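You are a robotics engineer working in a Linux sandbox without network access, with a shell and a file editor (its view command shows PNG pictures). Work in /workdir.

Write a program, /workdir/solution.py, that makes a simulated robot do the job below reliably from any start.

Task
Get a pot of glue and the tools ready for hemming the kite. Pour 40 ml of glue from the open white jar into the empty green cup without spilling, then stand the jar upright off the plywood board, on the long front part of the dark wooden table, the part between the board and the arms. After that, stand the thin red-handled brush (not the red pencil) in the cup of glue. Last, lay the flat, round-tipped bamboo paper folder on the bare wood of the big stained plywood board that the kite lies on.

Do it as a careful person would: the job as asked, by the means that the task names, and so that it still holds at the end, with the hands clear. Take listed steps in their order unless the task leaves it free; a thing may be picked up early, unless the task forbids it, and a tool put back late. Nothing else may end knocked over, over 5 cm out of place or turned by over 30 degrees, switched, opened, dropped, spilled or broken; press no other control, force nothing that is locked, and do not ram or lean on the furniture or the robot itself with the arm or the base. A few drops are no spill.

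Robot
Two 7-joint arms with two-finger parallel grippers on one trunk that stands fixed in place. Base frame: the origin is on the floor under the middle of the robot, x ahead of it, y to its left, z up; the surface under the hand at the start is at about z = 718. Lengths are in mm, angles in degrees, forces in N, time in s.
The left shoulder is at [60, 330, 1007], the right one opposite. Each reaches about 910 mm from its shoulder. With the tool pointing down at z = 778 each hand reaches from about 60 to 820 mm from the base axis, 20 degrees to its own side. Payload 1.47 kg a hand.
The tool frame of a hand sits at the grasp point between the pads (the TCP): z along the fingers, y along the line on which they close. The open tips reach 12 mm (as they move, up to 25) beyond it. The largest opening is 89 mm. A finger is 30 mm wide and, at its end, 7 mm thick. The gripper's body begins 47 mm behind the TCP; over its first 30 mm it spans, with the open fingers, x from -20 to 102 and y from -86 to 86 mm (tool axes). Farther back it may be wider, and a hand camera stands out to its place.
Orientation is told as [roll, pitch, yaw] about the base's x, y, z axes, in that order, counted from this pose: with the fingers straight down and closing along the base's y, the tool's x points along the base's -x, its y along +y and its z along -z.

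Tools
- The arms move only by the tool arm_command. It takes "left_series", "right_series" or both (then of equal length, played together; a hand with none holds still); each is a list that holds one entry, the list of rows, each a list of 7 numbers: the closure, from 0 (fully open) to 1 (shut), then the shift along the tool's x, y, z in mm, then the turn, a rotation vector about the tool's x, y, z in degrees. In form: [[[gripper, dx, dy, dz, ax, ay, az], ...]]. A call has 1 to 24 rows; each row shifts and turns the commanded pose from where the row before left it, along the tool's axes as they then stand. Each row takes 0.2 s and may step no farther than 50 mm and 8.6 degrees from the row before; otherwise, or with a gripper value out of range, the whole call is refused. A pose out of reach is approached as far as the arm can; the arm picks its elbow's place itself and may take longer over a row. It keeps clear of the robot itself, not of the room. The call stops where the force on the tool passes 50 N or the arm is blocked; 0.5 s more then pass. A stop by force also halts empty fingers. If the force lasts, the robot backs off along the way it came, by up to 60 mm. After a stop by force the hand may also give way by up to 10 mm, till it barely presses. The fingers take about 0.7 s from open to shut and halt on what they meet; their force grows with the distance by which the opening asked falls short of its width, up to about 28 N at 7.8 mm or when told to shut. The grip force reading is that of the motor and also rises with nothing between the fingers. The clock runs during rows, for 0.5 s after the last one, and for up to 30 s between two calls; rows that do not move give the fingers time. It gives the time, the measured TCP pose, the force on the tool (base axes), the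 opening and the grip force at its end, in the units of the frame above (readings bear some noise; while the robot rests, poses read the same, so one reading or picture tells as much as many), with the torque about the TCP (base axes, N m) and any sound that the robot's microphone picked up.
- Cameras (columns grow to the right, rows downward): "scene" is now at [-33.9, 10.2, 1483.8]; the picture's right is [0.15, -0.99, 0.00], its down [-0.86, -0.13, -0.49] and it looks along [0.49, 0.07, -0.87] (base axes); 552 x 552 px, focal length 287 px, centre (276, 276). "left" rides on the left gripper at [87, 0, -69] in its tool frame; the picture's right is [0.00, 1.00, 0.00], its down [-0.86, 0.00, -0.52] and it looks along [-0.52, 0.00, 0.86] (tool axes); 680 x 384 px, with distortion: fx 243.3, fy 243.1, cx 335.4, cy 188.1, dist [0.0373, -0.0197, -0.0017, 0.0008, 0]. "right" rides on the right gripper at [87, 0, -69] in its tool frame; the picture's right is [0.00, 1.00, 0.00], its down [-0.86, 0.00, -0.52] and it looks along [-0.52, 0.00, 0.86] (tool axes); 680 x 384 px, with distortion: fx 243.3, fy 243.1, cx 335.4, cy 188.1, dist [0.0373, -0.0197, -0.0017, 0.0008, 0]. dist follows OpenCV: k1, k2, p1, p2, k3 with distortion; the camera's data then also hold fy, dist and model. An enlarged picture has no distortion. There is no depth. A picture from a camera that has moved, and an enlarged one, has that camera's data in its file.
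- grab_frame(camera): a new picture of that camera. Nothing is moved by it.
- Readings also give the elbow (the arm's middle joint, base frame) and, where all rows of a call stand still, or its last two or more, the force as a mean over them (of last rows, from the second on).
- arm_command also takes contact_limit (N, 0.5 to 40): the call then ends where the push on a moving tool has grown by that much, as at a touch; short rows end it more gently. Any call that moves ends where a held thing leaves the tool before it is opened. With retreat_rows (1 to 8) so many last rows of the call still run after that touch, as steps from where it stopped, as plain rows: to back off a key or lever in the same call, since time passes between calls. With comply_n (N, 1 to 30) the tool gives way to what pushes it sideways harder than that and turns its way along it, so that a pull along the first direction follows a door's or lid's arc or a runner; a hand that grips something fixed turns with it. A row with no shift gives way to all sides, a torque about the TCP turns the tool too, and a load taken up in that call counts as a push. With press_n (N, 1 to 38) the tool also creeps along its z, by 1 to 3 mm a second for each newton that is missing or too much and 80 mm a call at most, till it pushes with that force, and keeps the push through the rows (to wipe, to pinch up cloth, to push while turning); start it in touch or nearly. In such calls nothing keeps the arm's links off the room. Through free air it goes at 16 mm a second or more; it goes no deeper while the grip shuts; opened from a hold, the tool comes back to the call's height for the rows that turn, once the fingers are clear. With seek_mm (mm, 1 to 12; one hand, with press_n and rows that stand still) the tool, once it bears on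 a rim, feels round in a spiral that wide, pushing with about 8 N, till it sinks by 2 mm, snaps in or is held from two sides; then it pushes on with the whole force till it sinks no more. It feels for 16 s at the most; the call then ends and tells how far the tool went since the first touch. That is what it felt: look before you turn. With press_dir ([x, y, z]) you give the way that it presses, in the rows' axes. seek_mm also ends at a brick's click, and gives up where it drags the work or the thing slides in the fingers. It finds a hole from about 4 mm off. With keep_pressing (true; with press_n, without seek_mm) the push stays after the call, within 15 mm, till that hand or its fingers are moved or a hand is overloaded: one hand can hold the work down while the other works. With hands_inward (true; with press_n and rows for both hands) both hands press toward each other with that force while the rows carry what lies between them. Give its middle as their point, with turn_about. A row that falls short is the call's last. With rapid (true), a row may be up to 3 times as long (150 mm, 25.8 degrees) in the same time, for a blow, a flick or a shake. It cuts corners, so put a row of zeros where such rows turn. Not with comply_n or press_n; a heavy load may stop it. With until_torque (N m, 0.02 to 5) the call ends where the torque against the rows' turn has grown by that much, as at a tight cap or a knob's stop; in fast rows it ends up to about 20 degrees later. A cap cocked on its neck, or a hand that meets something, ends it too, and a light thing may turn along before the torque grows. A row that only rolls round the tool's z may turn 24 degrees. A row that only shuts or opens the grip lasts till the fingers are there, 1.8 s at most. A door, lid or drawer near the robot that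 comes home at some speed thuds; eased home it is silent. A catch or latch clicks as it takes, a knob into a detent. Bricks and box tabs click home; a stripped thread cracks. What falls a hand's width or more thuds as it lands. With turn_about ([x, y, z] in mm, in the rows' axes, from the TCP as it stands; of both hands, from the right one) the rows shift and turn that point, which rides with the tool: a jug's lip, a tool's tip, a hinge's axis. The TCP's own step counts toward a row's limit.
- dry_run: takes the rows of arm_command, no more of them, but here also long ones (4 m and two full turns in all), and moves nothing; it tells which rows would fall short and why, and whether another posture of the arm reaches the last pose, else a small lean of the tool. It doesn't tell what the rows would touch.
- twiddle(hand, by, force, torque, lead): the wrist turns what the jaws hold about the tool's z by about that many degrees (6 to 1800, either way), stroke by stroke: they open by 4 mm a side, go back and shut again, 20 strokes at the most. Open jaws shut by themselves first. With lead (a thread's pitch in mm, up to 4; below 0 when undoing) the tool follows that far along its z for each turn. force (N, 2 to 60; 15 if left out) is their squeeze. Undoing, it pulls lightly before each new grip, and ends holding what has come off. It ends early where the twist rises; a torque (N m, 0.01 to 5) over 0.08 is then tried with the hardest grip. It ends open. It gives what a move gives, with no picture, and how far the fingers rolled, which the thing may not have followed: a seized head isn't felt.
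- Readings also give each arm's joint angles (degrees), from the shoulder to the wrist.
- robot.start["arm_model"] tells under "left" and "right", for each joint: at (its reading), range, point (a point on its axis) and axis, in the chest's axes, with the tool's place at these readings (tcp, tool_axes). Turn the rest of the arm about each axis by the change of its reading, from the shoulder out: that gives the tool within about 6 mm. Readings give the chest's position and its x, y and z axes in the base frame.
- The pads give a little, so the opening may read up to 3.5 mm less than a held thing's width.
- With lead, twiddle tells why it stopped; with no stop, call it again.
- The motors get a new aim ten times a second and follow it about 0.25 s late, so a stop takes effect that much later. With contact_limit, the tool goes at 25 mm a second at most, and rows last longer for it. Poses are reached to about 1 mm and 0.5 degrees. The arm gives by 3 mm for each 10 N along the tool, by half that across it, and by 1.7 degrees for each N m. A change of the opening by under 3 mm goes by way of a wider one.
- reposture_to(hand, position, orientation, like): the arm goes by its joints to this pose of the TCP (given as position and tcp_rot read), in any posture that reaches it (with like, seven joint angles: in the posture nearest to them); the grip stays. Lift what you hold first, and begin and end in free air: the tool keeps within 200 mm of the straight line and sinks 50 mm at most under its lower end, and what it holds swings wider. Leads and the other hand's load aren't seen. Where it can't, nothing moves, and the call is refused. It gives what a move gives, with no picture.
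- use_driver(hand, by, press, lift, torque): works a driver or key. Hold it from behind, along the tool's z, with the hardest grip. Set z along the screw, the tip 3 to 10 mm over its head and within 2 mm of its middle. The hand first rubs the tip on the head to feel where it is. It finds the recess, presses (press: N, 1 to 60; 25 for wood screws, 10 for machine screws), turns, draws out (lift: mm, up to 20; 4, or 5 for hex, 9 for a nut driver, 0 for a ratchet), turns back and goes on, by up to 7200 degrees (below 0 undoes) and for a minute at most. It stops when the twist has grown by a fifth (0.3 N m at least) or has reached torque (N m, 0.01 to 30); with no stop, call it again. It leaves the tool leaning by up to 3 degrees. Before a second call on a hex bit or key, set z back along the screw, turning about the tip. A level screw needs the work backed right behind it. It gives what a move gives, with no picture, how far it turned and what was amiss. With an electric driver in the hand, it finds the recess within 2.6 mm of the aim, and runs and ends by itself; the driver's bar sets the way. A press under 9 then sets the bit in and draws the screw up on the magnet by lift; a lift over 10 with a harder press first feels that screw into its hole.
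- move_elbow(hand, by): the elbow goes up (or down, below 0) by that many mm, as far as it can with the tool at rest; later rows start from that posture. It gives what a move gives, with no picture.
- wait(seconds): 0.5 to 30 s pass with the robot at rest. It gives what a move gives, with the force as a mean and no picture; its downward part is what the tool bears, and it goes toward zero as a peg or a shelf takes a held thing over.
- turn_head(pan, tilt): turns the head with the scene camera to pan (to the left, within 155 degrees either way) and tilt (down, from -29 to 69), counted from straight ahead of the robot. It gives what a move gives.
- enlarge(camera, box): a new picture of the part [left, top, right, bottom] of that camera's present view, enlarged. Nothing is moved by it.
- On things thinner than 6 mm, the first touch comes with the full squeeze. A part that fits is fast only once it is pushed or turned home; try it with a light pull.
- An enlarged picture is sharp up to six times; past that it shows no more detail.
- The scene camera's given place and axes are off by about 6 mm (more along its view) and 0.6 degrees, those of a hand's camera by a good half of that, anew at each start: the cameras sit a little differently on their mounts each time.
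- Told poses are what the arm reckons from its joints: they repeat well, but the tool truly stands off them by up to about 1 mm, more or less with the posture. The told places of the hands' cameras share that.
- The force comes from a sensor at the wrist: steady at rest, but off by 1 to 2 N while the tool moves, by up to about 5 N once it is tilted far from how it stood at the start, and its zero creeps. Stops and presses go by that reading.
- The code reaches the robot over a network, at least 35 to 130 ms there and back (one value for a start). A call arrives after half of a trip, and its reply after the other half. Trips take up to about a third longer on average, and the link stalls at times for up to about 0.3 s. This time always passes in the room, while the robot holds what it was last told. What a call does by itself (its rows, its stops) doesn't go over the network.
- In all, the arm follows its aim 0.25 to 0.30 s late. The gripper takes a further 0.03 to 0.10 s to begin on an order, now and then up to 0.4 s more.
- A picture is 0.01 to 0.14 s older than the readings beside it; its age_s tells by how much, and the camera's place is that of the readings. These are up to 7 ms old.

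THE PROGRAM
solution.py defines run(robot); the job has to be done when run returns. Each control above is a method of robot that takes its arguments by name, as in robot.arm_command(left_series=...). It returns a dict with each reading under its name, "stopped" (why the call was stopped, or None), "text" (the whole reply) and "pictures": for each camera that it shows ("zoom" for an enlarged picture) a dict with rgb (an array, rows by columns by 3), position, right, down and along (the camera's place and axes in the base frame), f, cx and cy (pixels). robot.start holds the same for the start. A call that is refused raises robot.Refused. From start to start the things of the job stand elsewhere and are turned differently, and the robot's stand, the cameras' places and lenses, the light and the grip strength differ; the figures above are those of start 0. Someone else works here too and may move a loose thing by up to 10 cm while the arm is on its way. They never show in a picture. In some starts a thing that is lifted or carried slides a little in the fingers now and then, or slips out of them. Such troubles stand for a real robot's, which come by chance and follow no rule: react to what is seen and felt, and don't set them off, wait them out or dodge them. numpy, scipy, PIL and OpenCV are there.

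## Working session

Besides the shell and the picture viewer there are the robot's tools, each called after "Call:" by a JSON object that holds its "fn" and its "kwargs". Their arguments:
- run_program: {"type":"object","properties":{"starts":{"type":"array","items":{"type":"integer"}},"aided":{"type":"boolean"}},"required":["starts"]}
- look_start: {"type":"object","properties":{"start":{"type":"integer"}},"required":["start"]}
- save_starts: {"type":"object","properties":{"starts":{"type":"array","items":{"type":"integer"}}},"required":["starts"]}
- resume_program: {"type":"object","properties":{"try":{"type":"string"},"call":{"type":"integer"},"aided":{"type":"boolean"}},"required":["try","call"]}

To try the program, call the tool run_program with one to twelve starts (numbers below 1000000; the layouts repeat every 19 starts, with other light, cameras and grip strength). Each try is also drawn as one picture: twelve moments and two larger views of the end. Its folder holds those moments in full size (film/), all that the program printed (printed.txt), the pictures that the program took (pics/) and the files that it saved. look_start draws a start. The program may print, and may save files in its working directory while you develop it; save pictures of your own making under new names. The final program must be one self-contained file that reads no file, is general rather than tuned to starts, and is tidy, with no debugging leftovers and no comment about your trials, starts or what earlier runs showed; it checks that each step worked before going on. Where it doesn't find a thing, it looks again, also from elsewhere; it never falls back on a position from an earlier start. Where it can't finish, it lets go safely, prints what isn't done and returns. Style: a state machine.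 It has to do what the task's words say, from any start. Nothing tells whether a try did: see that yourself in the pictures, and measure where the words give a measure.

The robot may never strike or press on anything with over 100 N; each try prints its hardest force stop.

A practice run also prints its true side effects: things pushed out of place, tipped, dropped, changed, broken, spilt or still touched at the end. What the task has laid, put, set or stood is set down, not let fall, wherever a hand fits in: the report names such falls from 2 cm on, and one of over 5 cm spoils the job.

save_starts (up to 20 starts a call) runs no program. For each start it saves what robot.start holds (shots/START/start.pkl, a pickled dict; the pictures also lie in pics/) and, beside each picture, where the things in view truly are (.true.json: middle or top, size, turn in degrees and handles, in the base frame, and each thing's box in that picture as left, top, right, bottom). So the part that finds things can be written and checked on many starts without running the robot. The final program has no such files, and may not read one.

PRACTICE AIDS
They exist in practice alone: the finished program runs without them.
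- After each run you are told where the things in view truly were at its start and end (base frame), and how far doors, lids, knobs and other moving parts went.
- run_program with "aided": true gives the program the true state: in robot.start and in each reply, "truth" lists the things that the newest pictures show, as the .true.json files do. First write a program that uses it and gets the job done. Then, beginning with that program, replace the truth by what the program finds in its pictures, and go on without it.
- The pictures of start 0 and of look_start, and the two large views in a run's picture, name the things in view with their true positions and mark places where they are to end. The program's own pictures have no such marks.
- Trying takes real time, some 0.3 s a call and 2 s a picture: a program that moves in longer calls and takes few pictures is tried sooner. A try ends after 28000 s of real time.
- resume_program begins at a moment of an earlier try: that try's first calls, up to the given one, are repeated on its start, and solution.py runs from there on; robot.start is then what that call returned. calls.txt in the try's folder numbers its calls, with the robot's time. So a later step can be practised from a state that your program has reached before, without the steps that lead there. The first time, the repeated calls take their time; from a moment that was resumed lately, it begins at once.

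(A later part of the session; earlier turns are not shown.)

Call:
{"fn": "run_program", "kwargs": {"starts": [7,2,10,1,8,9], "aided": true}}

```text
start 7: the program ran to its end; ended at 81 s after 82 calls; force stops 0; side effects: spilled 45 ml or g; glue jar is still touched; something was spilt; picture: runs/023_start7/film.png
truly, at the start (base frame, mm): glue jar middle [794.0, -37.0, 766.0], turned 76.0 degrees; rinse cup middle [366.0, -5.0, 761.0], turned 159.0 degrees; bench front leaf top [375.0, 47.0, 718.0], turned -90.0 degrees; glue brush middle [656.0, -344.0, 723.0], turned -40.0 degrees; bamboo paper folder middle [264.0, -219.0, 721.0], turned -37.0 degrees; plywood work board top [910.0, -230.0, 720.0], turned -90.0 degrees; paper offcut middle [490.0, -337.0, 720.0], its own corners [[468.0, -298.0, 718.0], [478.0, -350.0, 722.0], [507.0, -380.0, 718.0], [499.0, -276.0, 718.0]], 100% lying open; paper offcut middle [522.0, -303.0, 719.0], its own corners [[500.0, -273.0, 718.0], [469.0, -296.0, 718.0], [558.0, -336.0, 718.0], [555.0, -303.0, 718.0]], 100% lying open; paper offcut middle [552.0, -270.0, 719.0], its own corners [[532.0, -257.0, 723.0], [535.0, -294.0, 719.0], [567.0, -305.0, 718.0], [568.0, -246.0, 718.0]], 100% lying open; paper offcut middle [485.0, -408.0, 720.0], its own corners [[449.0, -394.0, 718.0], [460.0, -420.0, 718.0], [494.0, -423.0, 721.0], [518.0, -395.0, 718.0]], 100% lying open; paper offcut middle [523.0, -385.0, 720.0], its own corners [[502.0, -377.0, 719.0], [507.0, -387.0, 719.0], [545.0, -400.0, 718.0], [531.0, -378.0, 718.0]], 100% lying open; paper offcut middle [547.0, -364.0, 720.0], its own corners [[542.0, -339.0, 718.0], [533.0, -380.0, 718.0], [558.0, -373.0, 720.0], [559.0, -353.0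, 718.0]], 100% lying open; line spool middle [505.0, -478.0, 738.0], turned -70.0 degrees; small open bag middle [505.0, -478.0, 734.0]
truly, at the end (base frame, mm): glue jar middle [431.0, -112.0, 888.0], turned 140.0 degrees; rinse cup middle [366.0, -5.0, 761.0], turned 159.0 degrees; bench front leaf top [375.0, 47.0, 718.0], turned -90.0 degrees; glue brush middle [656.0, -344.0, 723.0], turned -40.0 degrees; bamboo paper folder middle [264.0, -219.0, 721.0], turned -37.0 degrees; plywood work board top [910.0, -230.0, 720.0], turned -90.0 degrees; paper offcut middle [552.0, -270.0, 719.0], its own corners [[532.0, -257.0, 723.0], [535.0, -294.0, 719.0], [567.0, -305.0, 718.0], [568.0, -246.0, 718.0]], 100% lying open; paper offcut middle [522.0, -303.0, 719.0], its own corners [[500.0, -273.0, 718.0], [469.0, -296.0, 718.0], [558.0, -336.0, 718.0], [555.0, -303.0, 718.0]], 100% lying open; paper offcut middle [490.0, -337.0, 720.0], its own corners [[468.0, -298.0, 718.0], [478.0, -350.0, 722.0], [507.0, -380.0, 718.0], [499.0, -276.0, 718.0]], 100% lying open; paper offcut middle [547.0, -364.0, 720.0], its own corners [[542.0, -339.0, 718.0], [533.0, -380.0, 718.0], [558.0, -373.0, 720.0], [559.0, -353.0, 718.0]], 100% lying open; paper scrap middle [713.0, -117.0, 721.0], its own corners [[700.0, -113.0, 720.0], [715.0, -130.0, 720.0], [724.0, -124.0, 720.0], [712.0, -103.0, 720.0]], 100% lying open; paper offcut middle [523.0, -385.0, 720.0], its own corners [[502.0, -377.0, 719.0], [507.0, -387.0, 719.0], [545.0, -400.0, 718.0], [531.0, -378.0, 718.0]], 100% lying open; paper offcut middle [485.0, -408.0, 720.0], its own corners [[449.0, -394.0, 718.0], [460.0, -420.0, 718.0], [494.0, -423.0, 721.0], [518.0, -395.0, 718.0]], 100% lying open; clothes peg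 middle [495.0, 590.0, 723.0], turned -70.0 degrees; thread spool middle [485.0, 520.0, 739.0], turned -90.0 degrees; line spool middle [505.0, -478.0, 738.0], turned -70.0 degrees
R cut at 86.2
POUR: cut
END t 80.5

start 2: the program ran to its end; ended at 88 s after 85 calls; force stops 0; side effects: spilled 45 ml or g; glue jar is still touched; something was spilt; picture: runs/023_start2/film.png
truly, at the start (base frame, mm): glue jar middle [728.0, -95.0, 766.0], turned 167.0 degrees; rinse cup middle [564.0, -68.0, 761.0], turned -145.0 degrees; bench front leaf top [375.0, -2.0, 718.0], turned -90.0 degrees; glue brush middle [694.0, -445.0, 723.0], turned 90.0 degrees; bamboo paper folder middle [465.0, -119.0, 721.0], turned -82.0 degrees; plywood work board top [910.0, -280.0, 720.0], turned -90.0 degrees; paper offcut middle [490.0, -387.0, 720.0], its own corners [[468.0, -348.0, 718.0], [478.0, -400.0, 722.0], [507.0, -430.0, 718.0], [499.0, -326.0, 718.0]], 100% lying open; paper offcut middle [485.0, -458.0, 720.0], its own corners [[449.0, -444.0, 718.0], [460.0, -470.0, 718.0], [494.0, -473.0, 721.0], [518.0, -445.0, 718.0]], 100% lying open; line spool middle [505.0, -528.0, 738.0], turned -70.0 degrees; paper offcut middle [523.0, -435.0, 720.0], its own corners [[502.0, -427.0, 719.0], [507.0, -437.0, 719.0], [545.0, -449.0, 718.0], [531.0, -428.0, 718.0]], 100% lying open; paper offcut middle [547.0, -414.0, 720.0], its own corners [[542.0, -389.0, 718.0], [533.0, -430.0, 718.0], [558.0, -423.0, 720.0], [559.0, -403.0, 718.0]], 100% lying open; paper offcut middle [522.0, -353.0, 719.0], its own corners [[500.0, -323.0, 718.0], [469.0, -345.0, 718.0], [558.0, -386.0, 718.0], [555.0, -353.0, 718.0]], 100% lying open; small open bag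 middle [505.0, -528.0, 734.0]; paper offcut middle [552.0, -320.0, 719.0], its own corners [[532.0, -307.0, 723.0], [535.0, -344.0, 719.0], [567.0, -355.0, 718.0], [568.0, -295.0, 718.0]], 100% lying open; paper strip middle [683.0, -600.0, 720.0], its own corners [[598.0, -582.0, 720.0], [601.0, -607.0, 720.0], [770.0, -611.0, 720.0], [763.0, -590.0, 720.0]], 100% lying open
truly, at the end (base frame, mm): glue jar middle [592.0, -191.0, 887.0], turned -154.0 degrees; rinse cup middle [564.0, -68.0, 761.0], turned -145.0 degrees; bench front leaf top [375.0, -2.0, 718.0], turned -90.0 degrees; glue brush middle [694.0, -445.0, 723.0], turned 90.0 degrees; bamboo paper folder middle [465.0, -119.0, 721.0], turned -82.0 degrees; plywood work board top [910.0, -280.0, 720.0], turned -90.0 degrees; paper scrap middle [713.0, -167.0, 721.0], its own corners [[700.0, -162.0, 720.0], [715.0, -180.0, 720.0], [724.0, -174.0, 720.0], [712.0, -153.0, 720.0]], 100% lying open; paper offcut middle [552.0, -320.0, 719.0], its own corners [[532.0, -307.0, 723.0], [535.0, -344.0, 719.0], [567.0, -355.0, 718.0], [568.0, -295.0, 718.0]], 100% lying open; paper offcut middle [522.0, -353.0, 719.0], its own corners [[500.0, -323.0, 718.0], [469.0, -345.0, 718.0], [558.0, -386.0, 718.0], [555.0, -353.0, 718.0]], 100% lying open; paper offcut middle [490.0, -387.0, 720.0], its own corners [[468.0, -348.0, 718.0], [478.0, -400.0, 722.0], [507.0, -430.0, 718.0], [499.0, -326.0, 718.0]], 100% lying open; paper offcut middle [547.0, -414.0, 720.0], its own corners [[542.0, -389.0, 718.0], [533.0, -430.0, 718.0], [558.0, -423.0, 720.0], [559.0, -403.0, 718.0]], 100% lying open; paper offcut middle [523.0, -435.0, 720.0], its own corners [[502.0, -427.0, 719.0], [507.0, -437.0, 719.0], [545.0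, -449.0, 718.0], [531.0, -428.0, 718.0]], 100% lying open; paper offcut middle [485.0, -458.0, 720.0], its own corners [[449.0, -444.0, 718.0], [460.0, -470.0, 718.0], [494.0, -473.0, 721.0], [518.0, -445.0, 718.0]], 100% lying open; glue jar cap middle [903.0, -123.0, 727.0], turned -90.0 degrees; line spool middle [505.0, -528.0, 738.0], turned -70.0 degrees; small open bag middle [505.0, -528.0, 734.0]
R cut at 88.7
POUR: cut
END t 88.4

start 10: the program ran to its end; ended at 181 s after 158 calls; force stops 0; side effects: spilled 50 ml or g; glue jar is still touched; something was spilt; picture: runs/023_start10/film.png
truly, at the start (base frame, mm): glue jar middle [614.0, 0.0, 766.0], turned -36.0 degrees; rinse cup middle [495.0, 20.0, 761.0], turned 168.0 degrees; bench front leaf top [375.0, 97.0, 718.0], turned -90.0 degrees; glue brush middle [668.0, -268.0, 723.0], turned -108.0 degrees; bamboo paper folder middle [347.0, -256.0, 721.0], turned -157.0 degrees; plywood work board top [910.0, -180.0, 720.0], turned -90.0 degrees; paper offcut middle [490.0, -287.0, 720.0], its own corners [[468.0, -248.0, 718.0], [478.0, -300.0, 722.0], [507.0, -330.0, 718.0], [499.0, -226.0, 718.0]], 100% lying open; paper offcut middle [485.0, -358.0, 720.0], its own corners [[449.0, -344.0, 718.0], [460.0, -370.0, 718.0], [494.0, -373.0, 721.0], [518.0, -345.0, 718.0]], 100% lying open; paper offcut middle [522.0, -253.0, 719.0], its own corners [[500.0, -223.0, 718.0], [469.0, -246.0, 718.0], [558.0, -286.0, 718.0], [555.0, -253.0, 718.0]], 100% lying open; paper offcut middle [523.0, -335.0, 720.0], its own corners [[502.0, -327.0, 719.0], [507.0, -337.0, 719.0], [545.0, -350.0, 718.0], [531.0, -328.0, 718.0]], 100% lying open; line spool middle [505.0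, -428.0, 738.0], turned -70.0 degrees; small open bag middle [505.0, -428.0, 734.0]; paper offcut middle [547.0, -314.0, 720.0], its own corners [[542.0, -289.0, 718.0], [533.0, -330.0, 718.0], [558.0, -323.0, 720.0], [559.0, -303.0, 718.0]], 100% lying open; paper offcut middle [552.0, -220.0, 719.0], its own corners [[532.0, -207.0, 723.0], [535.0, -244.0, 719.0], [567.0, -255.0, 718.0], [568.0, -196.0, 718.0]], 100% lying open
truly, at the end (base frame, mm): glue jar middle [547.0, -91.0, 888.0], turned -17.0 degrees; rinse cup middle [495.0, 20.0, 761.0], turned 168.0 degrees; bench front leaf top [375.0, 97.0, 718.0], turned -90.0 degrees; glue brush middle [668.0, -268.0, 723.0], turned -108.0 degrees; bamboo paper folder middle [347.0, -256.0, 721.0], turned -157.0 degrees; plywood work board top [910.0, -180.0, 720.0], turned -90.0 degrees; paper offcut middle [552.0, -220.0, 719.0], its own corners [[532.0, -207.0, 723.0], [535.0, -244.0, 719.0], [567.0, -255.0, 718.0], [568.0, -196.0, 718.0]], 100% lying open; paper offcut middle [522.0, -253.0, 719.0], its own corners [[500.0, -223.0, 718.0], [469.0, -246.0, 718.0], [558.0, -286.0, 718.0], [555.0, -253.0, 718.0]], 100% lying open; paper scrap middle [713.0, -67.0, 721.0], its own corners [[700.0, -63.0, 720.0], [715.0, -80.0, 720.0], [724.0, -74.0, 720.0], [712.0, -53.0, 720.0]], 100% lying open; paper offcut middle [490.0, -287.0, 720.0], its own corners [[468.0, -248.0, 718.0], [478.0, -300.0, 722.0], [507.0, -330.0, 718.0], [499.0, -226.0, 718.0]], 100% lying open; paper offcut middle [547.0, -314.0, 720.0], its own corners [[542.0, -289.0, 718.0], [533.0, -330.0, 718.0], [558.0, -323.0, 720.0], [559.0, -303.0, 718.0]], 100% lying open; paper offcut middle [523.0, -335.0, 720.0], its own corners [[502.0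, -327.0, 719.0], [507.0, -337.0, 719.0], [545.0, -350.0, 718.0], [531.0, -328.0, 718.0]], 100% lying open; paper offcut middle [485.0, -358.0, 720.0], its own corners [[449.0, -344.0, 718.0], [460.0, -370.0, 718.0], [494.0, -373.0, 721.0], [518.0, -345.0, 718.0]], 100% lying open; thread spool middle [485.0, 570.0, 739.0], turned -90.0 degrees; line spool middle [505.0, -428.0, 738.0], turned -70.0 degrees; clothes peg middle [495.0, 640.0, 723.0], turned -70.0 degrees
POUR: the jar has slid in the fingers
POUR: the jar has slid in the fingers
END t 181.4

start 1: the program ran to its end; ended at 144 s after 134 calls; force stops 0; side effects: spilled 50 ml or g; glue jar is still touched; something was spilt; picture: runs/023_start1/film.png
truly, at the start (base frame, mm): glue jar middle [721.0, -94.0, 766.0], turned -94.0 degrees; rinse cup middle [510.0, -57.0, 761.0], turned 20.0 degrees; bench front leaf top [375.0, -3.0, 718.0], turned -90.0 degrees; glue brush middle [627.0, -349.0, 723.0], turned 93.0 degrees; bamboo paper folder middle [341.0, -164.0, 721.0], turned -176.0 degrees; plywood work board top [910.0, -280.0, 720.0], turned -90.0 degrees; paper offcut middle [490.0, -387.0, 720.0], its own corners [[468.0, -348.0, 718.0], [478.0, -400.0, 722.0], [507.0, -430.0, 718.0], [499.0, -326.0, 718.0]], 100% lying open; paper offcut middle [522.0, -353.0, 719.0], its own corners [[500.0, -323.0, 718.0], [469.0, -346.0, 718.0], [558.0, -386.0, 718.0], [555.0, -353.0, 718.0]], 100% lying open; paper offcut middle [552.0, -320.0, 719.0], its own corners [[532.0, -307.0, 723.0], [535.0, -344.0, 719.0], [567.0, -355.0, 718.0], [568.0, -296.0, 718.0]], 100% lying open
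truly, at the end (base frame, mm): glue jar middle [546.0, -173.0, 887.0], turned -48.0 degrees; rinse cup middle [510.0, -57.0, 761.0], turned 20.0 degrees; bench front leaf top [375.0, -3.0, 718.0], turned -90.0 degrees; glue brush middle [627.0, -349.0, 723.0], turned 93.0 degrees; bamboo paper folder middle [341.0, -164.0, 721.0], turned -176.0 degrees; plywood work board top [910.0, -280.0, 720.0], turned -90.0 degrees; paper offcut middle [552.0, -320.0, 719.0], its own corners [[532.0, -307.0, 723.0], [535.0, -344.0, 719.0], [567.0, -355.0, 718.0], [568.0, -296.0, 718.0]], 100% lying open; paper scrap middle [713.0, -167.0, 721.0], its own corners [[700.0, -163.0, 720.0], [715.0, -180.0, 720.0], [724.0, -174.0, 720.0], [712.0, -153.0, 720.0]], 100% lying open; paper offcut middle [522.0, -353.0, 719.0], its own corners [[500.0, -323.0, 718.0], [469.0, -346.0, 718.0], [558.0, -386.0, 718.0], [555.0, -353.0, 718.0]], 100% lying open; paper offcut middle [490.0, -387.0, 720.0], its own corners [[468.0, -348.0, 718.0], [478.0, -400.0, 722.0], [507.0, -430.0, 718.0], [499.0, -326.0, 718.0]], 100% lying open; paper offcut middle [547.0, -414.0, 720.0], its own corners [[542.0, -389.0, 718.0], [533.0, -430.0, 718.0], [558.0, -423.0, 720.0], [559.0, -403.0, 718.0]], 100% lying open; paper offcut middle [523.0, -435.0, 720.0], its own corners [[502.0, -427.0, 719.0], [507.0, -437.0, 719.0], [545.0, -450.0, 718.0], [531.0, -428.0, 718.0]], 100% lying open; paper offcut middle [485.0, -458.0, 720.0], its own corners [[449.0, -444.0, 718.0], [460.0, -470.0, 718.0], [494.0, -473.0, 721.0], [518.0, -445.0, 718.0]], 100% lying open; line spool middle [505.0, -528.0, 738.0], turned -70.0 degrees; small open bag middle [505.0, -528.0, 734.0]; glue jar cap middle [903.0, -123.0, 727.0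], turned -90.0 degrees
R cut at 91.2
POUR: cut
POUR: the jar has slid in the fingers
END t 143.6

start 8: the program ran to its end; ended at 85 s after 88 calls; force stops 0; side effects: spilled 47 ml or g; glue jar is still touched; something was spilt; picture: runs/023_start8/film.png
truly, at the start (base frame, mm): glue jar middle [769.0, -28.0, 766.0], turned 46.0 degrees; rinse cup middle [501.0, -2.0, 761.0], turned -142.0 degrees; bench front leaf top [375.0, 47.0, 718.0], turned -90.0 degrees; glue brush middle [659.0, -314.0, 723.0], turned 91.0 degrees; bamboo paper folder middle [441.0, -195.0, 721.0], turned -107.0 degrees; plywood work board top [910.0, -230.0, 720.0], turned -90.0 degrees; paper offcut middle [490.0, -337.0, 720.0], its own corners [[468.0, -298.0, 718.0], [478.0, -350.0, 722.0], [507.0, -380.0, 718.0], [499.0, -276.0, 718.0]], 100% lying open; paper offcut middle [522.0, -303.0, 719.0], its own corners [[500.0, -273.0, 718.0], [469.0, -296.0, 718.0], [558.0, -336.0, 718.0], [555.0, -303.0, 718.0]], 100% lying open; paper offcut middle [552.0, -270.0, 719.0], its own corners [[532.0, -257.0, 723.0], [535.0, -294.0, 719.0], [567.0, -305.0, 718.0], [568.0, -246.0, 718.0]], 100% lying open; paper offcut middle [485.0, -408.0, 720.0], its own corners [[449.0, -394.0, 718.0], [460.0, -420.0, 718.0], [494.0, -423.0, 721.0], [518.0, -395.0, 718.0]], 100% lying open; paper offcut middle [523.0, -385.0, 720.0], its own corners [[502.0, -377.0, 719.0], [507.0, -387.0, 719.0], [545.0, -400.0, 718.0], [531.0, -378.0, 718.0]], 100% lying open; paper offcut middle [547.0, -364.0, 720.0], its own corners [[542.0, -339.0, 718.0], [533.0, -380.0, 718.0], [558.0, -373.0, 720.0], [559.0, -353.0, 718.0]], 100% lying open; line spool middle [505.0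, -478.0, 738.0], turned -70.0 degrees; small open bag middle [505.0, -478.0, 734.0]
truly, at the end (base frame, mm): glue jar middle [547.0, -115.0, 893.0], turned 100.0 degrees; rinse cup middle [501.0, -2.0, 761.0], turned -142.0 degrees; bench front leaf top [375.0, 47.0, 718.0], turned -90.0 degrees; glue brush middle [659.0, -314.0, 723.0], turned 91.0 degrees; bamboo paper folder middle [441.0, -195.0, 721.0], turned -107.0 degrees; paper offcut middle [552.0, -270.0, 720.0], its own corners [[532.0, -257.0, 723.0], [535.0, -294.0, 719.0], [567.0, -305.0, 718.0], [568.0, -246.0, 718.0]], 100% lying open; paper scrap middle [713.0, -117.0, 721.0], its own corners [[700.0, -113.0, 720.0], [715.0, -130.0, 720.0], [724.0, -124.0, 720.0], [712.0, -103.0, 720.0]], 100% lying open; paper offcut middle [522.0, -303.0, 719.0], its own corners [[500.0, -273.0, 718.0], [469.0, -296.0, 718.0], [558.0, -336.0, 718.0], [555.0, -303.0, 718.0]], 100% lying open; paper offcut middle [490.0, -337.0, 720.0], its own corners [[468.0, -298.0, 718.0], [478.0, -350.0, 722.0], [507.0, -380.0, 718.0], [499.0, -276.0, 718.0]], 100% lying open; paper offcut middle [547.0, -364.0, 720.0], its own corners [[542.0, -339.0, 718.0], [533.0, -380.0, 718.0], [558.0, -373.0, 720.0], [559.0, -353.0, 718.0]], 100% lying open; paper offcut middle [523.0, -385.0, 720.0], its own corners [[502.0, -377.0, 719.0], [507.0, -387.0, 719.0], [545.0, -400.0, 718.0], [531.0, -378.0, 718.0]], 100% lying open; paper offcut middle [485.0, -408.0, 720.0], its own corners [[449.0, -394.0, 718.0], [460.0, -420.0, 718.0], [494.0, -423.0, 721.0], [518.0, -395.0, 718.0]], 100% lying open; clothes peg middle [495.0, 590.0, 723.0], turned -70.0 degrees; thread spool middle [485.0, 520.0, 739.0], turned -90.0 degrees; glue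 jar cap middle [903.0, -73.0, 727.0], turned -90.0 degrees; line spool middle [505.0, -478.0, 738.0], turned -70.0 degrees
R cut at 91.2
POUR: cut
END t 85.1

start 9: the program ran to its end; ended at 87 s after 91 calls; force stops 0; side effects: spilled 46 ml or g; glue jar is still touched; something was spilt; picture: runs/023_start9/film.png
truly, at the start (base frame, mm): glue jar middle [786.0, 0.0, 766.0], turned 16.0 degrees; rinse cup middle [525.0, 17.0, 761.0], turned -53.0 degrees; bench front leaf top [375.0, 47.0, 718.0], turned -90.0 degrees; glue brush middle [649.0, -291.0, 723.0], turned 124.0 degrees; bamboo paper folder middle [311.0, -230.0, 721.0], turned -170.0 degrees; plywood work board top [910.0, -230.0, 720.0], turned -90.0 degrees; paper offcut middle [490.0, -337.0, 720.0], its own corners [[468.0, -298.0, 718.0], [478.0, -350.0, 722.0], [507.0, -380.0, 718.0], [499.0, -276.0, 718.0]], 100% lying open; paper offcut middle [522.0, -303.0, 719.0], its own corners [[500.0, -273.0, 718.0], [469.0, -296.0, 718.0], [558.0, -336.0, 718.0], [555.0, -303.0, 718.0]], 100% lying open; paper offcut middle [552.0, -270.0, 719.0], its own corners [[532.0, -257.0, 723.0], [535.0, -294.0, 719.0], [567.0, -305.0, 718.0], [568.0, -246.0, 718.0]], 100% lying open; paper offcut middle [485.0, -408.0, 720.0], its own corners [[449.0, -394.0, 718.0], [460.0, -420.0, 718.0], [494.0, -423.0, 721.0], [518.0, -395.0, 718.0]], 100% lying open; paper offcut middle [523.0, -385.0, 720.0], its own corners [[502.0, -377.0, 719.0], [507.0, -387.0, 719.0], [545.0, -400.0, 718.0], [531.0, -378.0, 718.0]], 100% lying open; paper offcut middle [547.0, -364.0, 720.0], its own corners [[542.0, -339.0, 718.0], [533.0, -380.0, 718.0], [558.0, -373.0, 720.0], [559.0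, -353.0, 718.0]], 100% lying open; line spool middle [505.0, -478.0, 738.0], turned -70.0 degrees; small open bag middle [505.0, -478.0, 734.0]
truly, at the end (base frame, mm): glue jar middle [572.0, -96.0, 888.0], turned 68.0 degrees; rinse cup middle [525.0, 17.0, 761.0], turned -53.0 degrees; bench front leaf top [375.0, 47.0, 718.0], turned -90.0 degrees; glue brush middle [649.0, -291.0, 723.0], turned 124.0 degrees; bamboo paper folder middle [311.0, -230.0, 721.0], turned -170.0 degrees; paper scrap middle [713.0, -117.0, 721.0], its own corners [[700.0, -113.0, 720.0], [715.0, -130.0, 720.0], [724.0, -124.0, 720.0], [712.0, -103.0, 720.0]], 100% lying open; paper offcut middle [552.0, -270.0, 719.0], its own corners [[532.0, -257.0, 723.0], [535.0, -294.0, 719.0], [567.0, -305.0, 718.0], [568.0, -246.0, 718.0]], 100% lying open; paper offcut middle [522.0, -303.0, 719.0], its own corners [[500.0, -273.0, 718.0], [469.0, -296.0, 718.0], [558.0, -336.0, 718.0], [555.0, -303.0, 718.0]], 100% lying open; paper offcut middle [490.0, -337.0, 720.0], its own corners [[468.0, -298.0, 718.0], [478.0, -350.0, 722.0], [507.0, -380.0, 718.0], [499.0, -276.0, 718.0]], 100% lying open; paper offcut middle [547.0, -364.0, 720.0], its own corners [[542.0, -339.0, 718.0], [533.0, -380.0, 718.0], [558.0, -373.0, 720.0], [559.0, -353.0, 718.0]], 100% lying open; paper offcut middle [523.0, -385.0, 720.0], its own corners [[502.0, -377.0, 719.0], [507.0, -387.0, 719.0], [545.0, -400.0, 718.0], [531.0, -378.0, 718.0]], 100% lying open; paper offcut middle [485.0, -408.0, 720.0], its own corners [[449.0, -394.0, 718.0], [460.0, -420.0, 718.0], [494.0, -423.0, 721.0], [518.0, -395.0, 718.0]], 100% lying open; glue jar cap middle [903.0, -73.0, 727.0], turned -90.0 degrees; clothes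 peg middle [495.0, 590.0, 723.0], turned -70.0 degrees; thread spool middle [485.0, 520.0, 739.0], turned -90.0 degrees; clothes peg middle [570.0, 600.0, 723.0], turned -20.0 degrees
R cut at 93.8
POUR: cut
END t 87.4
```

```bash
cd /workdir; for s in 7 10 1 8; do echo == $s; grep -E "level|cut|slid|^[A-Z_]+ call" runs/023_start$s/dbg.txt | grep -v "^POUR call" | cut -c1-110; done
```

```text
== 7
SURVEY call 0 t 0.0 cpu 1 right [75, -42, -41, 120, -26, 94, -139] w 88.8
TAKE_JAR call 8 t 8.0 cpu 4 right [-36, 0, -9, 98, 0, 82, -45] w 88.8
BRING_JAR call 22 t 27.0 cpu 4 right [10, 62, 8, 69, 100, 36, -130] w 66.8
   level 33 BRING_JAR tilt 61.7 true 62 ml 0.0 True hold [ 51.    0.  -20.6] 22.0
R cut at 86.2
POUR: cut
RECOVER call 46 t 43.4 cpu 5 right [29, 4, 6, 134, -26, 47, -67] w 66.8
BRING_JAR call 53 t 53.4 cpu 5 right [-11, 21, -11, 107, 39, 112, -151] w 66.8
   level 64 BRING_JAR tilt 62.0 true 62 ml 0.0 True hold [ 51.    0.  -20.6] 22.0
CHECK_LEVEL call 77 t 70.6 cpu 6 right [34, 6, 5, 131, -34, 52, -59] w 66.8
== 10
SURVEY call 0 t 0.0 cpu 1 right [75, -47, -39, 120, -28, 99, -138] w 88.7
TAKE_JAR call 8 t 7.5 cpu 3 right [-35, 0, -10, 98, 0, 82, -45] w 88.7
BRING_JAR call 22 t 29.2 cpu 4 right [5, 51, 11, 90, 74, 63, -136] w 66.0
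   level 33 BRING_JAR tilt 61.7 true 62 ml 0.0 True hold [ 51.    0.  -20.6] 22.0
POUR: the jar has slid in the fingers
SET_JAR_DOWN call 48 t 47.8 cpu 5 right [46, 24, -17, 108, -18, 53, -73] w 66.0
SURVEY call 59 t 68.2 cpu 5 right [2, 32, 3, 94, 69, 78, -124] w 88.7
TAKE_JAR call 66 t 71.9 cpu 8 right [-40, 0, -5, 98, 0, 82, -45] w 88.7
BRING_JAR call 80 t 92.2 cpu 9 right [5, 51, 11, 90, 74, 63, -136] w 66.0
   level 91 BRING_JAR tilt 61.9 true 62 ml 0.0 True hold [ 51.    0.  -20.6] 22.0
POUR: the jar has slid in the fingers
SET_JAR_DOWN call 97 t 107.3 cpu 9 right [50, 25, -18, 107, -22, 55, -68] w 66.0
SURVEY call 108 t 127.5 cpu 10 right [2, 32, 3, 94, 69, 78, -124] w 88.7
TAKE_JAR call 115 t 131.2 cpu 12 right [-41, 0, -4, 98, 0, 81, -45] w 88.7
BRING_JAR call 129 t 152.9 cpu 13 right [6, 51, 10, 90, 74, 63, -135] w 66.0
   level 140 BRING_JAR tilt 61.9 true 62 ml 0.0 True hold [ 51.    0.  -20.6] 22.0
CHECK_LEVEL call 153 t 170.7 cpu 14 right [49, 25, -18, 106, -22, 56, -68] w 66.0
== 1
SURVEY call 0 t 0.0 cpu 0 right [75, -44, -39, 117, -26, 98, -140] w 88.9
TAKE_JAR call 8 t 7.2 cpu 3 right [-37, 0, -8, 98, 0, 82, -45] w 88.9
BRING_JAR call 22 t 26.9 cpu 4 right [4, 46, 8, 97, 113, 42, -146] w 65.9
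   level 33 BRING_JAR tilt 61.9 true 62 ml 0.0 True hold [ 51.    0.  -20.6] 22.0
R cut at 91.2
POUR: cut
RECOVER call 52 t 46.0 cpu 5 right [41, 19, -19, 115, -22, 52, -69] w 65.9
BRING_JAR call 59 t 56.9 cpu 5 right [-20, 37, -10, 83, 51, 114, -140] w 65.9
   level 70 BRING_JAR tilt 62.1 true 62 ml 0.0 True hold [ 51.    0.  -20.6] 22.0
POUR: the jar has slid in the fingers
SET_JAR_DOWN call 73 t 71.7 cpu 6 right [49, 22, -23, 112, -27, 58, -62] w 65.9
SURVEY call 84 t 93.3 cpu 6 right [6, 18, -2, 115, 101, 47, -129] w 88.9
TAKE_JAR call 91 t 97.3 cpu 9 right [-36, 0, -9, 98, 0, 82, -45] w 88.9
BRING_JAR call 105 t 116.9 cpu 9 right [4, 46, 8, 97, 112, 41, -146] w 65.5
   level 116 BRING_JAR tilt 61.8 true 62 ml 0.0 True hold [ 51.    0.  -20.6] 22.0
CHECK_LEVEL call 129 t 133.4 cpu 10 right [43, 20, -20, 114, -24, 54, -66] w 65.5
== 8
SURVEY call 0 t 0.0 cpu 1 right [77, -38, -46, 127, -26, 83, -138] w 88.9
TAKE_JAR call 8 t 7.9 cpu 3 right [-37, 0, -8, 98, 0, 81, -45] w 88.9
BRING_JAR call 22 t 27.2 cpu 4 right [10, 57, 8, 78, 104, 37, -134] w 67.1
   level 33 BRING_JAR tilt 61.9 true 62 ml 0.0 True hold [ 51.    0.  -20.6] 22.0
R cut at 91.2
POUR: cut
RECOVER call 52 t 46.7 cpu 5 right [49, 23, -22, 110, -19, 53, -71] w 67.1
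BRING_JAR call 59 t 57.1 cpu 5 right [-14, 36, -9, 84, 50, 113, -140] w 67.1
   level 70 BRING_JAR tilt 61.9 true 62 ml 0.1 True hold [ 45.4  -1.6 -19.7] 22.6
CHECK_LEVEL call 83 t 75.0 cpu 6 right [55, 24, -26, 109, -19, 55, -70] w 66.9
```

```bash
cd /workdir && for s in 10 1; do echo == $s; grep -E "^   jar|slid|moved" runs/023_start$s/dbg.txt | cut -c1-110; done
```

```text
== 10
   jar 20 ([53.9, -0.5, -27.5], 27) ([8.0, 0.0, -8.0], 22)
   jar 23 ([52.3, 0.6, -20.1], 21) ([8.0, 1.0, -8.0], 22)
   jar 26 ([51.6, 0.5, -20.3], 22) ([8.0, 1.0, -9.0], 22)
   jar 31 ([51.3, 0.0, -19.7], 21) ([7.0, 0.0, -7.0], 22)
   jar 36 ([50.6, 0.5, -21.5], 23) ([7.0, -0.0, -7.0], 22)
   jar 39 ([50.6, 0.5, -21.5], 23) ([7.0, -0.0, -7.0], 22)
   jar 42 ([48.3, 0.5, -20.5], 23) ([7.0, -0.0, -8.0], 22)
   jar 45 ([48.3, 0.5, -20.5], 23) ([6.0, -0.0, -7.0], 22)
   jar 48 None ([7.0, -0.0, -7.0], 22)
POUR: the jar has slid in the fingers
   jar 51 ([51.8, 1.0, -19.9], 21) ([8.0, 1.0, -9.0], 22)
   jar 54 ([51.2, 0.1, -20.2], 22) ([8.0, 1.0, -8.0], 22)
   moved 62 SURVEY jar [614.0, 1.0, 808.0] -36.0 -> [614.0, 1.0, 766.0] -36.0 0
   jar 78 ([53.5, 0.0, -27.2], 27) ([7.0, 1.0, -9.0], 22)
   jar 81 ([51.2, 0.5, -20.2], 22) ([7.0, 1.0, -8.0], 22)
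   jar 84 ([51.3, 0.0, -19.7], 21) ([7.0, -0.0, -8.0], 22)
   jar 89 ([50.1, 0.0, -20.2], 22) ([6.0, -1.0, -7.0], 22)
   jar 94 ([52.3, 2.6, -22.7], 24) ([6.0, 0.0, -6.0], 22)
   jar 97 None ([7.0, -1.0, -7.0], 22)
POUR: the jar has slid in the fingers
   jar 100 ([51.2, 0.0, -20.2], 22) ([7.0, 0.0, -8.0], 22)
   jar 103 ([51.2, 0.5, -20.2], 22) ([7.0, 1.0, -9.0], 22)
   moved 111 SURVEY jar [615.0, 1.0, 807.0] -36.0 -> [615.0, 1.0, 766.0] -36.0 0
   moved 127 TAKE_JAR jar [615.0, 1.0, 766.0] -36.0 -> [617.0, 2.0, 766.0] -36.0 0
   jar 127 ([52.6, 0.0, -26.8], 27) ([8.0, 1.0, -8.0], 22)
   jar 130 ([52.4, 0.0, -21.2], 22) ([8.0, 1.0, -9.0], 22)
   jar 133 ([53.0, 0.0, -20.9], 22) ([8.0, -0.0, -8.0], 21)
   jar 138 ([51.9, -0.5, -21.0], 22) ([7.0, -0.0, -7.0], 22)
   jar 143 ([54.1, 1.6, -23.5], 24) ([7.0, -0.0, -6.0], 22)
   jar 146 ([48.8, -1.1, -20.7], 23) ([7.0, -1.0, -6.0], 22)
   jar 149 ([51.5, 0.5, -20.8], 22) ([7.0, -1.0, -5.0], 23)
   jar 152 ([47.7, -1.0, -20.7], 24) ([7.0, -0.0, -7.0], 22)
== 1
   moved 20 TAKE_JAR jar [721.0, -94.0, 766.0] -94.0 -> [724.0, -96.0, 766.0] -97.0 0
   jar 20 ([52.3, 2.2, -25.0], 26) ([10.0, -0.0, -2.0], 22)
   jar 23 ([50.7, 1.0, -20.0], 22) ([10.0, 1.0, -1.0], 22)
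   jar 26 ([51.3, 0.0, -19.7], 21) ([10.0, 0.0, -1.0], 22)
   jar 31 ([50.4, 0.0, -20.9], 22) ([10.0, 0.0, -1.0], 22)
   jar 36 ([50.1, 0.5, -20.2], 22) ([10.0, -0.0, -1.0], 22)
   jar 39 ([49.3, 1.0, -19.4], 22) ([10.0, 0.0, -1.0], 22)
   jar 42 ([49.2, 1.0, -20.9], 23) ([9.0, -0.0, -1.0], 22)
   jar 45 ([48.6, 0.5, -21.1], 24) ([10.0, -1.0, -1.0], 22)
   jar 48 ([49.2, 0.5, -20.9], 23) ([10.0, 0.0, -1.0], 22)
   jar 51 ([48.3, 0.0, -20.5], 23) ([10.0, 0.0, -1.0], 22)
   jar 60 ([51.7, 0.0, -18.8], 20) ([9.0, -0.0, -1.0], 22)
   jar 63 ([50.8, 0.5, -21.0], 22) ([11.0, -0.0, -1.0], 22)
   jar 68 ([50.2, 0.5, -19.8], 22) ([10.0, 1.0, -1.0], 22)
   jar 73 ([37.3, -4.8, -14.3], 21) ([10.0, 0.0, -1.0], 22)
POUR: the jar has slid in the fingers
   jar 76 ([50.9, 1.0, -19.5], 21) ([10.0, -0.0, -1.0], 22)
   jar 79 ([51.8, 0.5, -19.9], 21) ([10.0, 0.0, -1.0], 22)
   moved 87 SURVEY jar [723.0, -95.0, 808.0] -97.0 -> [723.0, -96.0, 766.0] -97.0 0
   moved 103 TAKE_JAR jar [723.0, -96.0, 766.0] -97.0 -> [726.0, -97.0, 766.0] -100.0 0
   jar 103 ([51.0, 3.7, -23.2], 24) ([9.0, -0.0, -0.0], 22)
   jar 106 ([50.8, -0.5, -21.0], 22) ([9.0, 0.0, -1.0], 22)
   jar 109 ([52.1, -0.6, -20.5], 22) ([9.0, -0.0, -1.0], 22)
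   jar 114 ([51.1, -1.1, -21.7], 23) ([9.0, -1.0, -1.0], 22)
   jar 119 ([49.3, -1.1, -22.0], 24) ([9.0, -0.0, 0.0], 22)
   jar 122 ([50.7, -0.5, -22.6], 24) ([9.0, 1.0, -0.0], 22)
   jar 125 ([50.9, -1.1, -22.1], 24) ([10.0, -0.0, -1.0], 22)
   jar 128 ([51.1, -1.1, -21.7], 23) ([10.0, -0.0, -0.0], 22)
```

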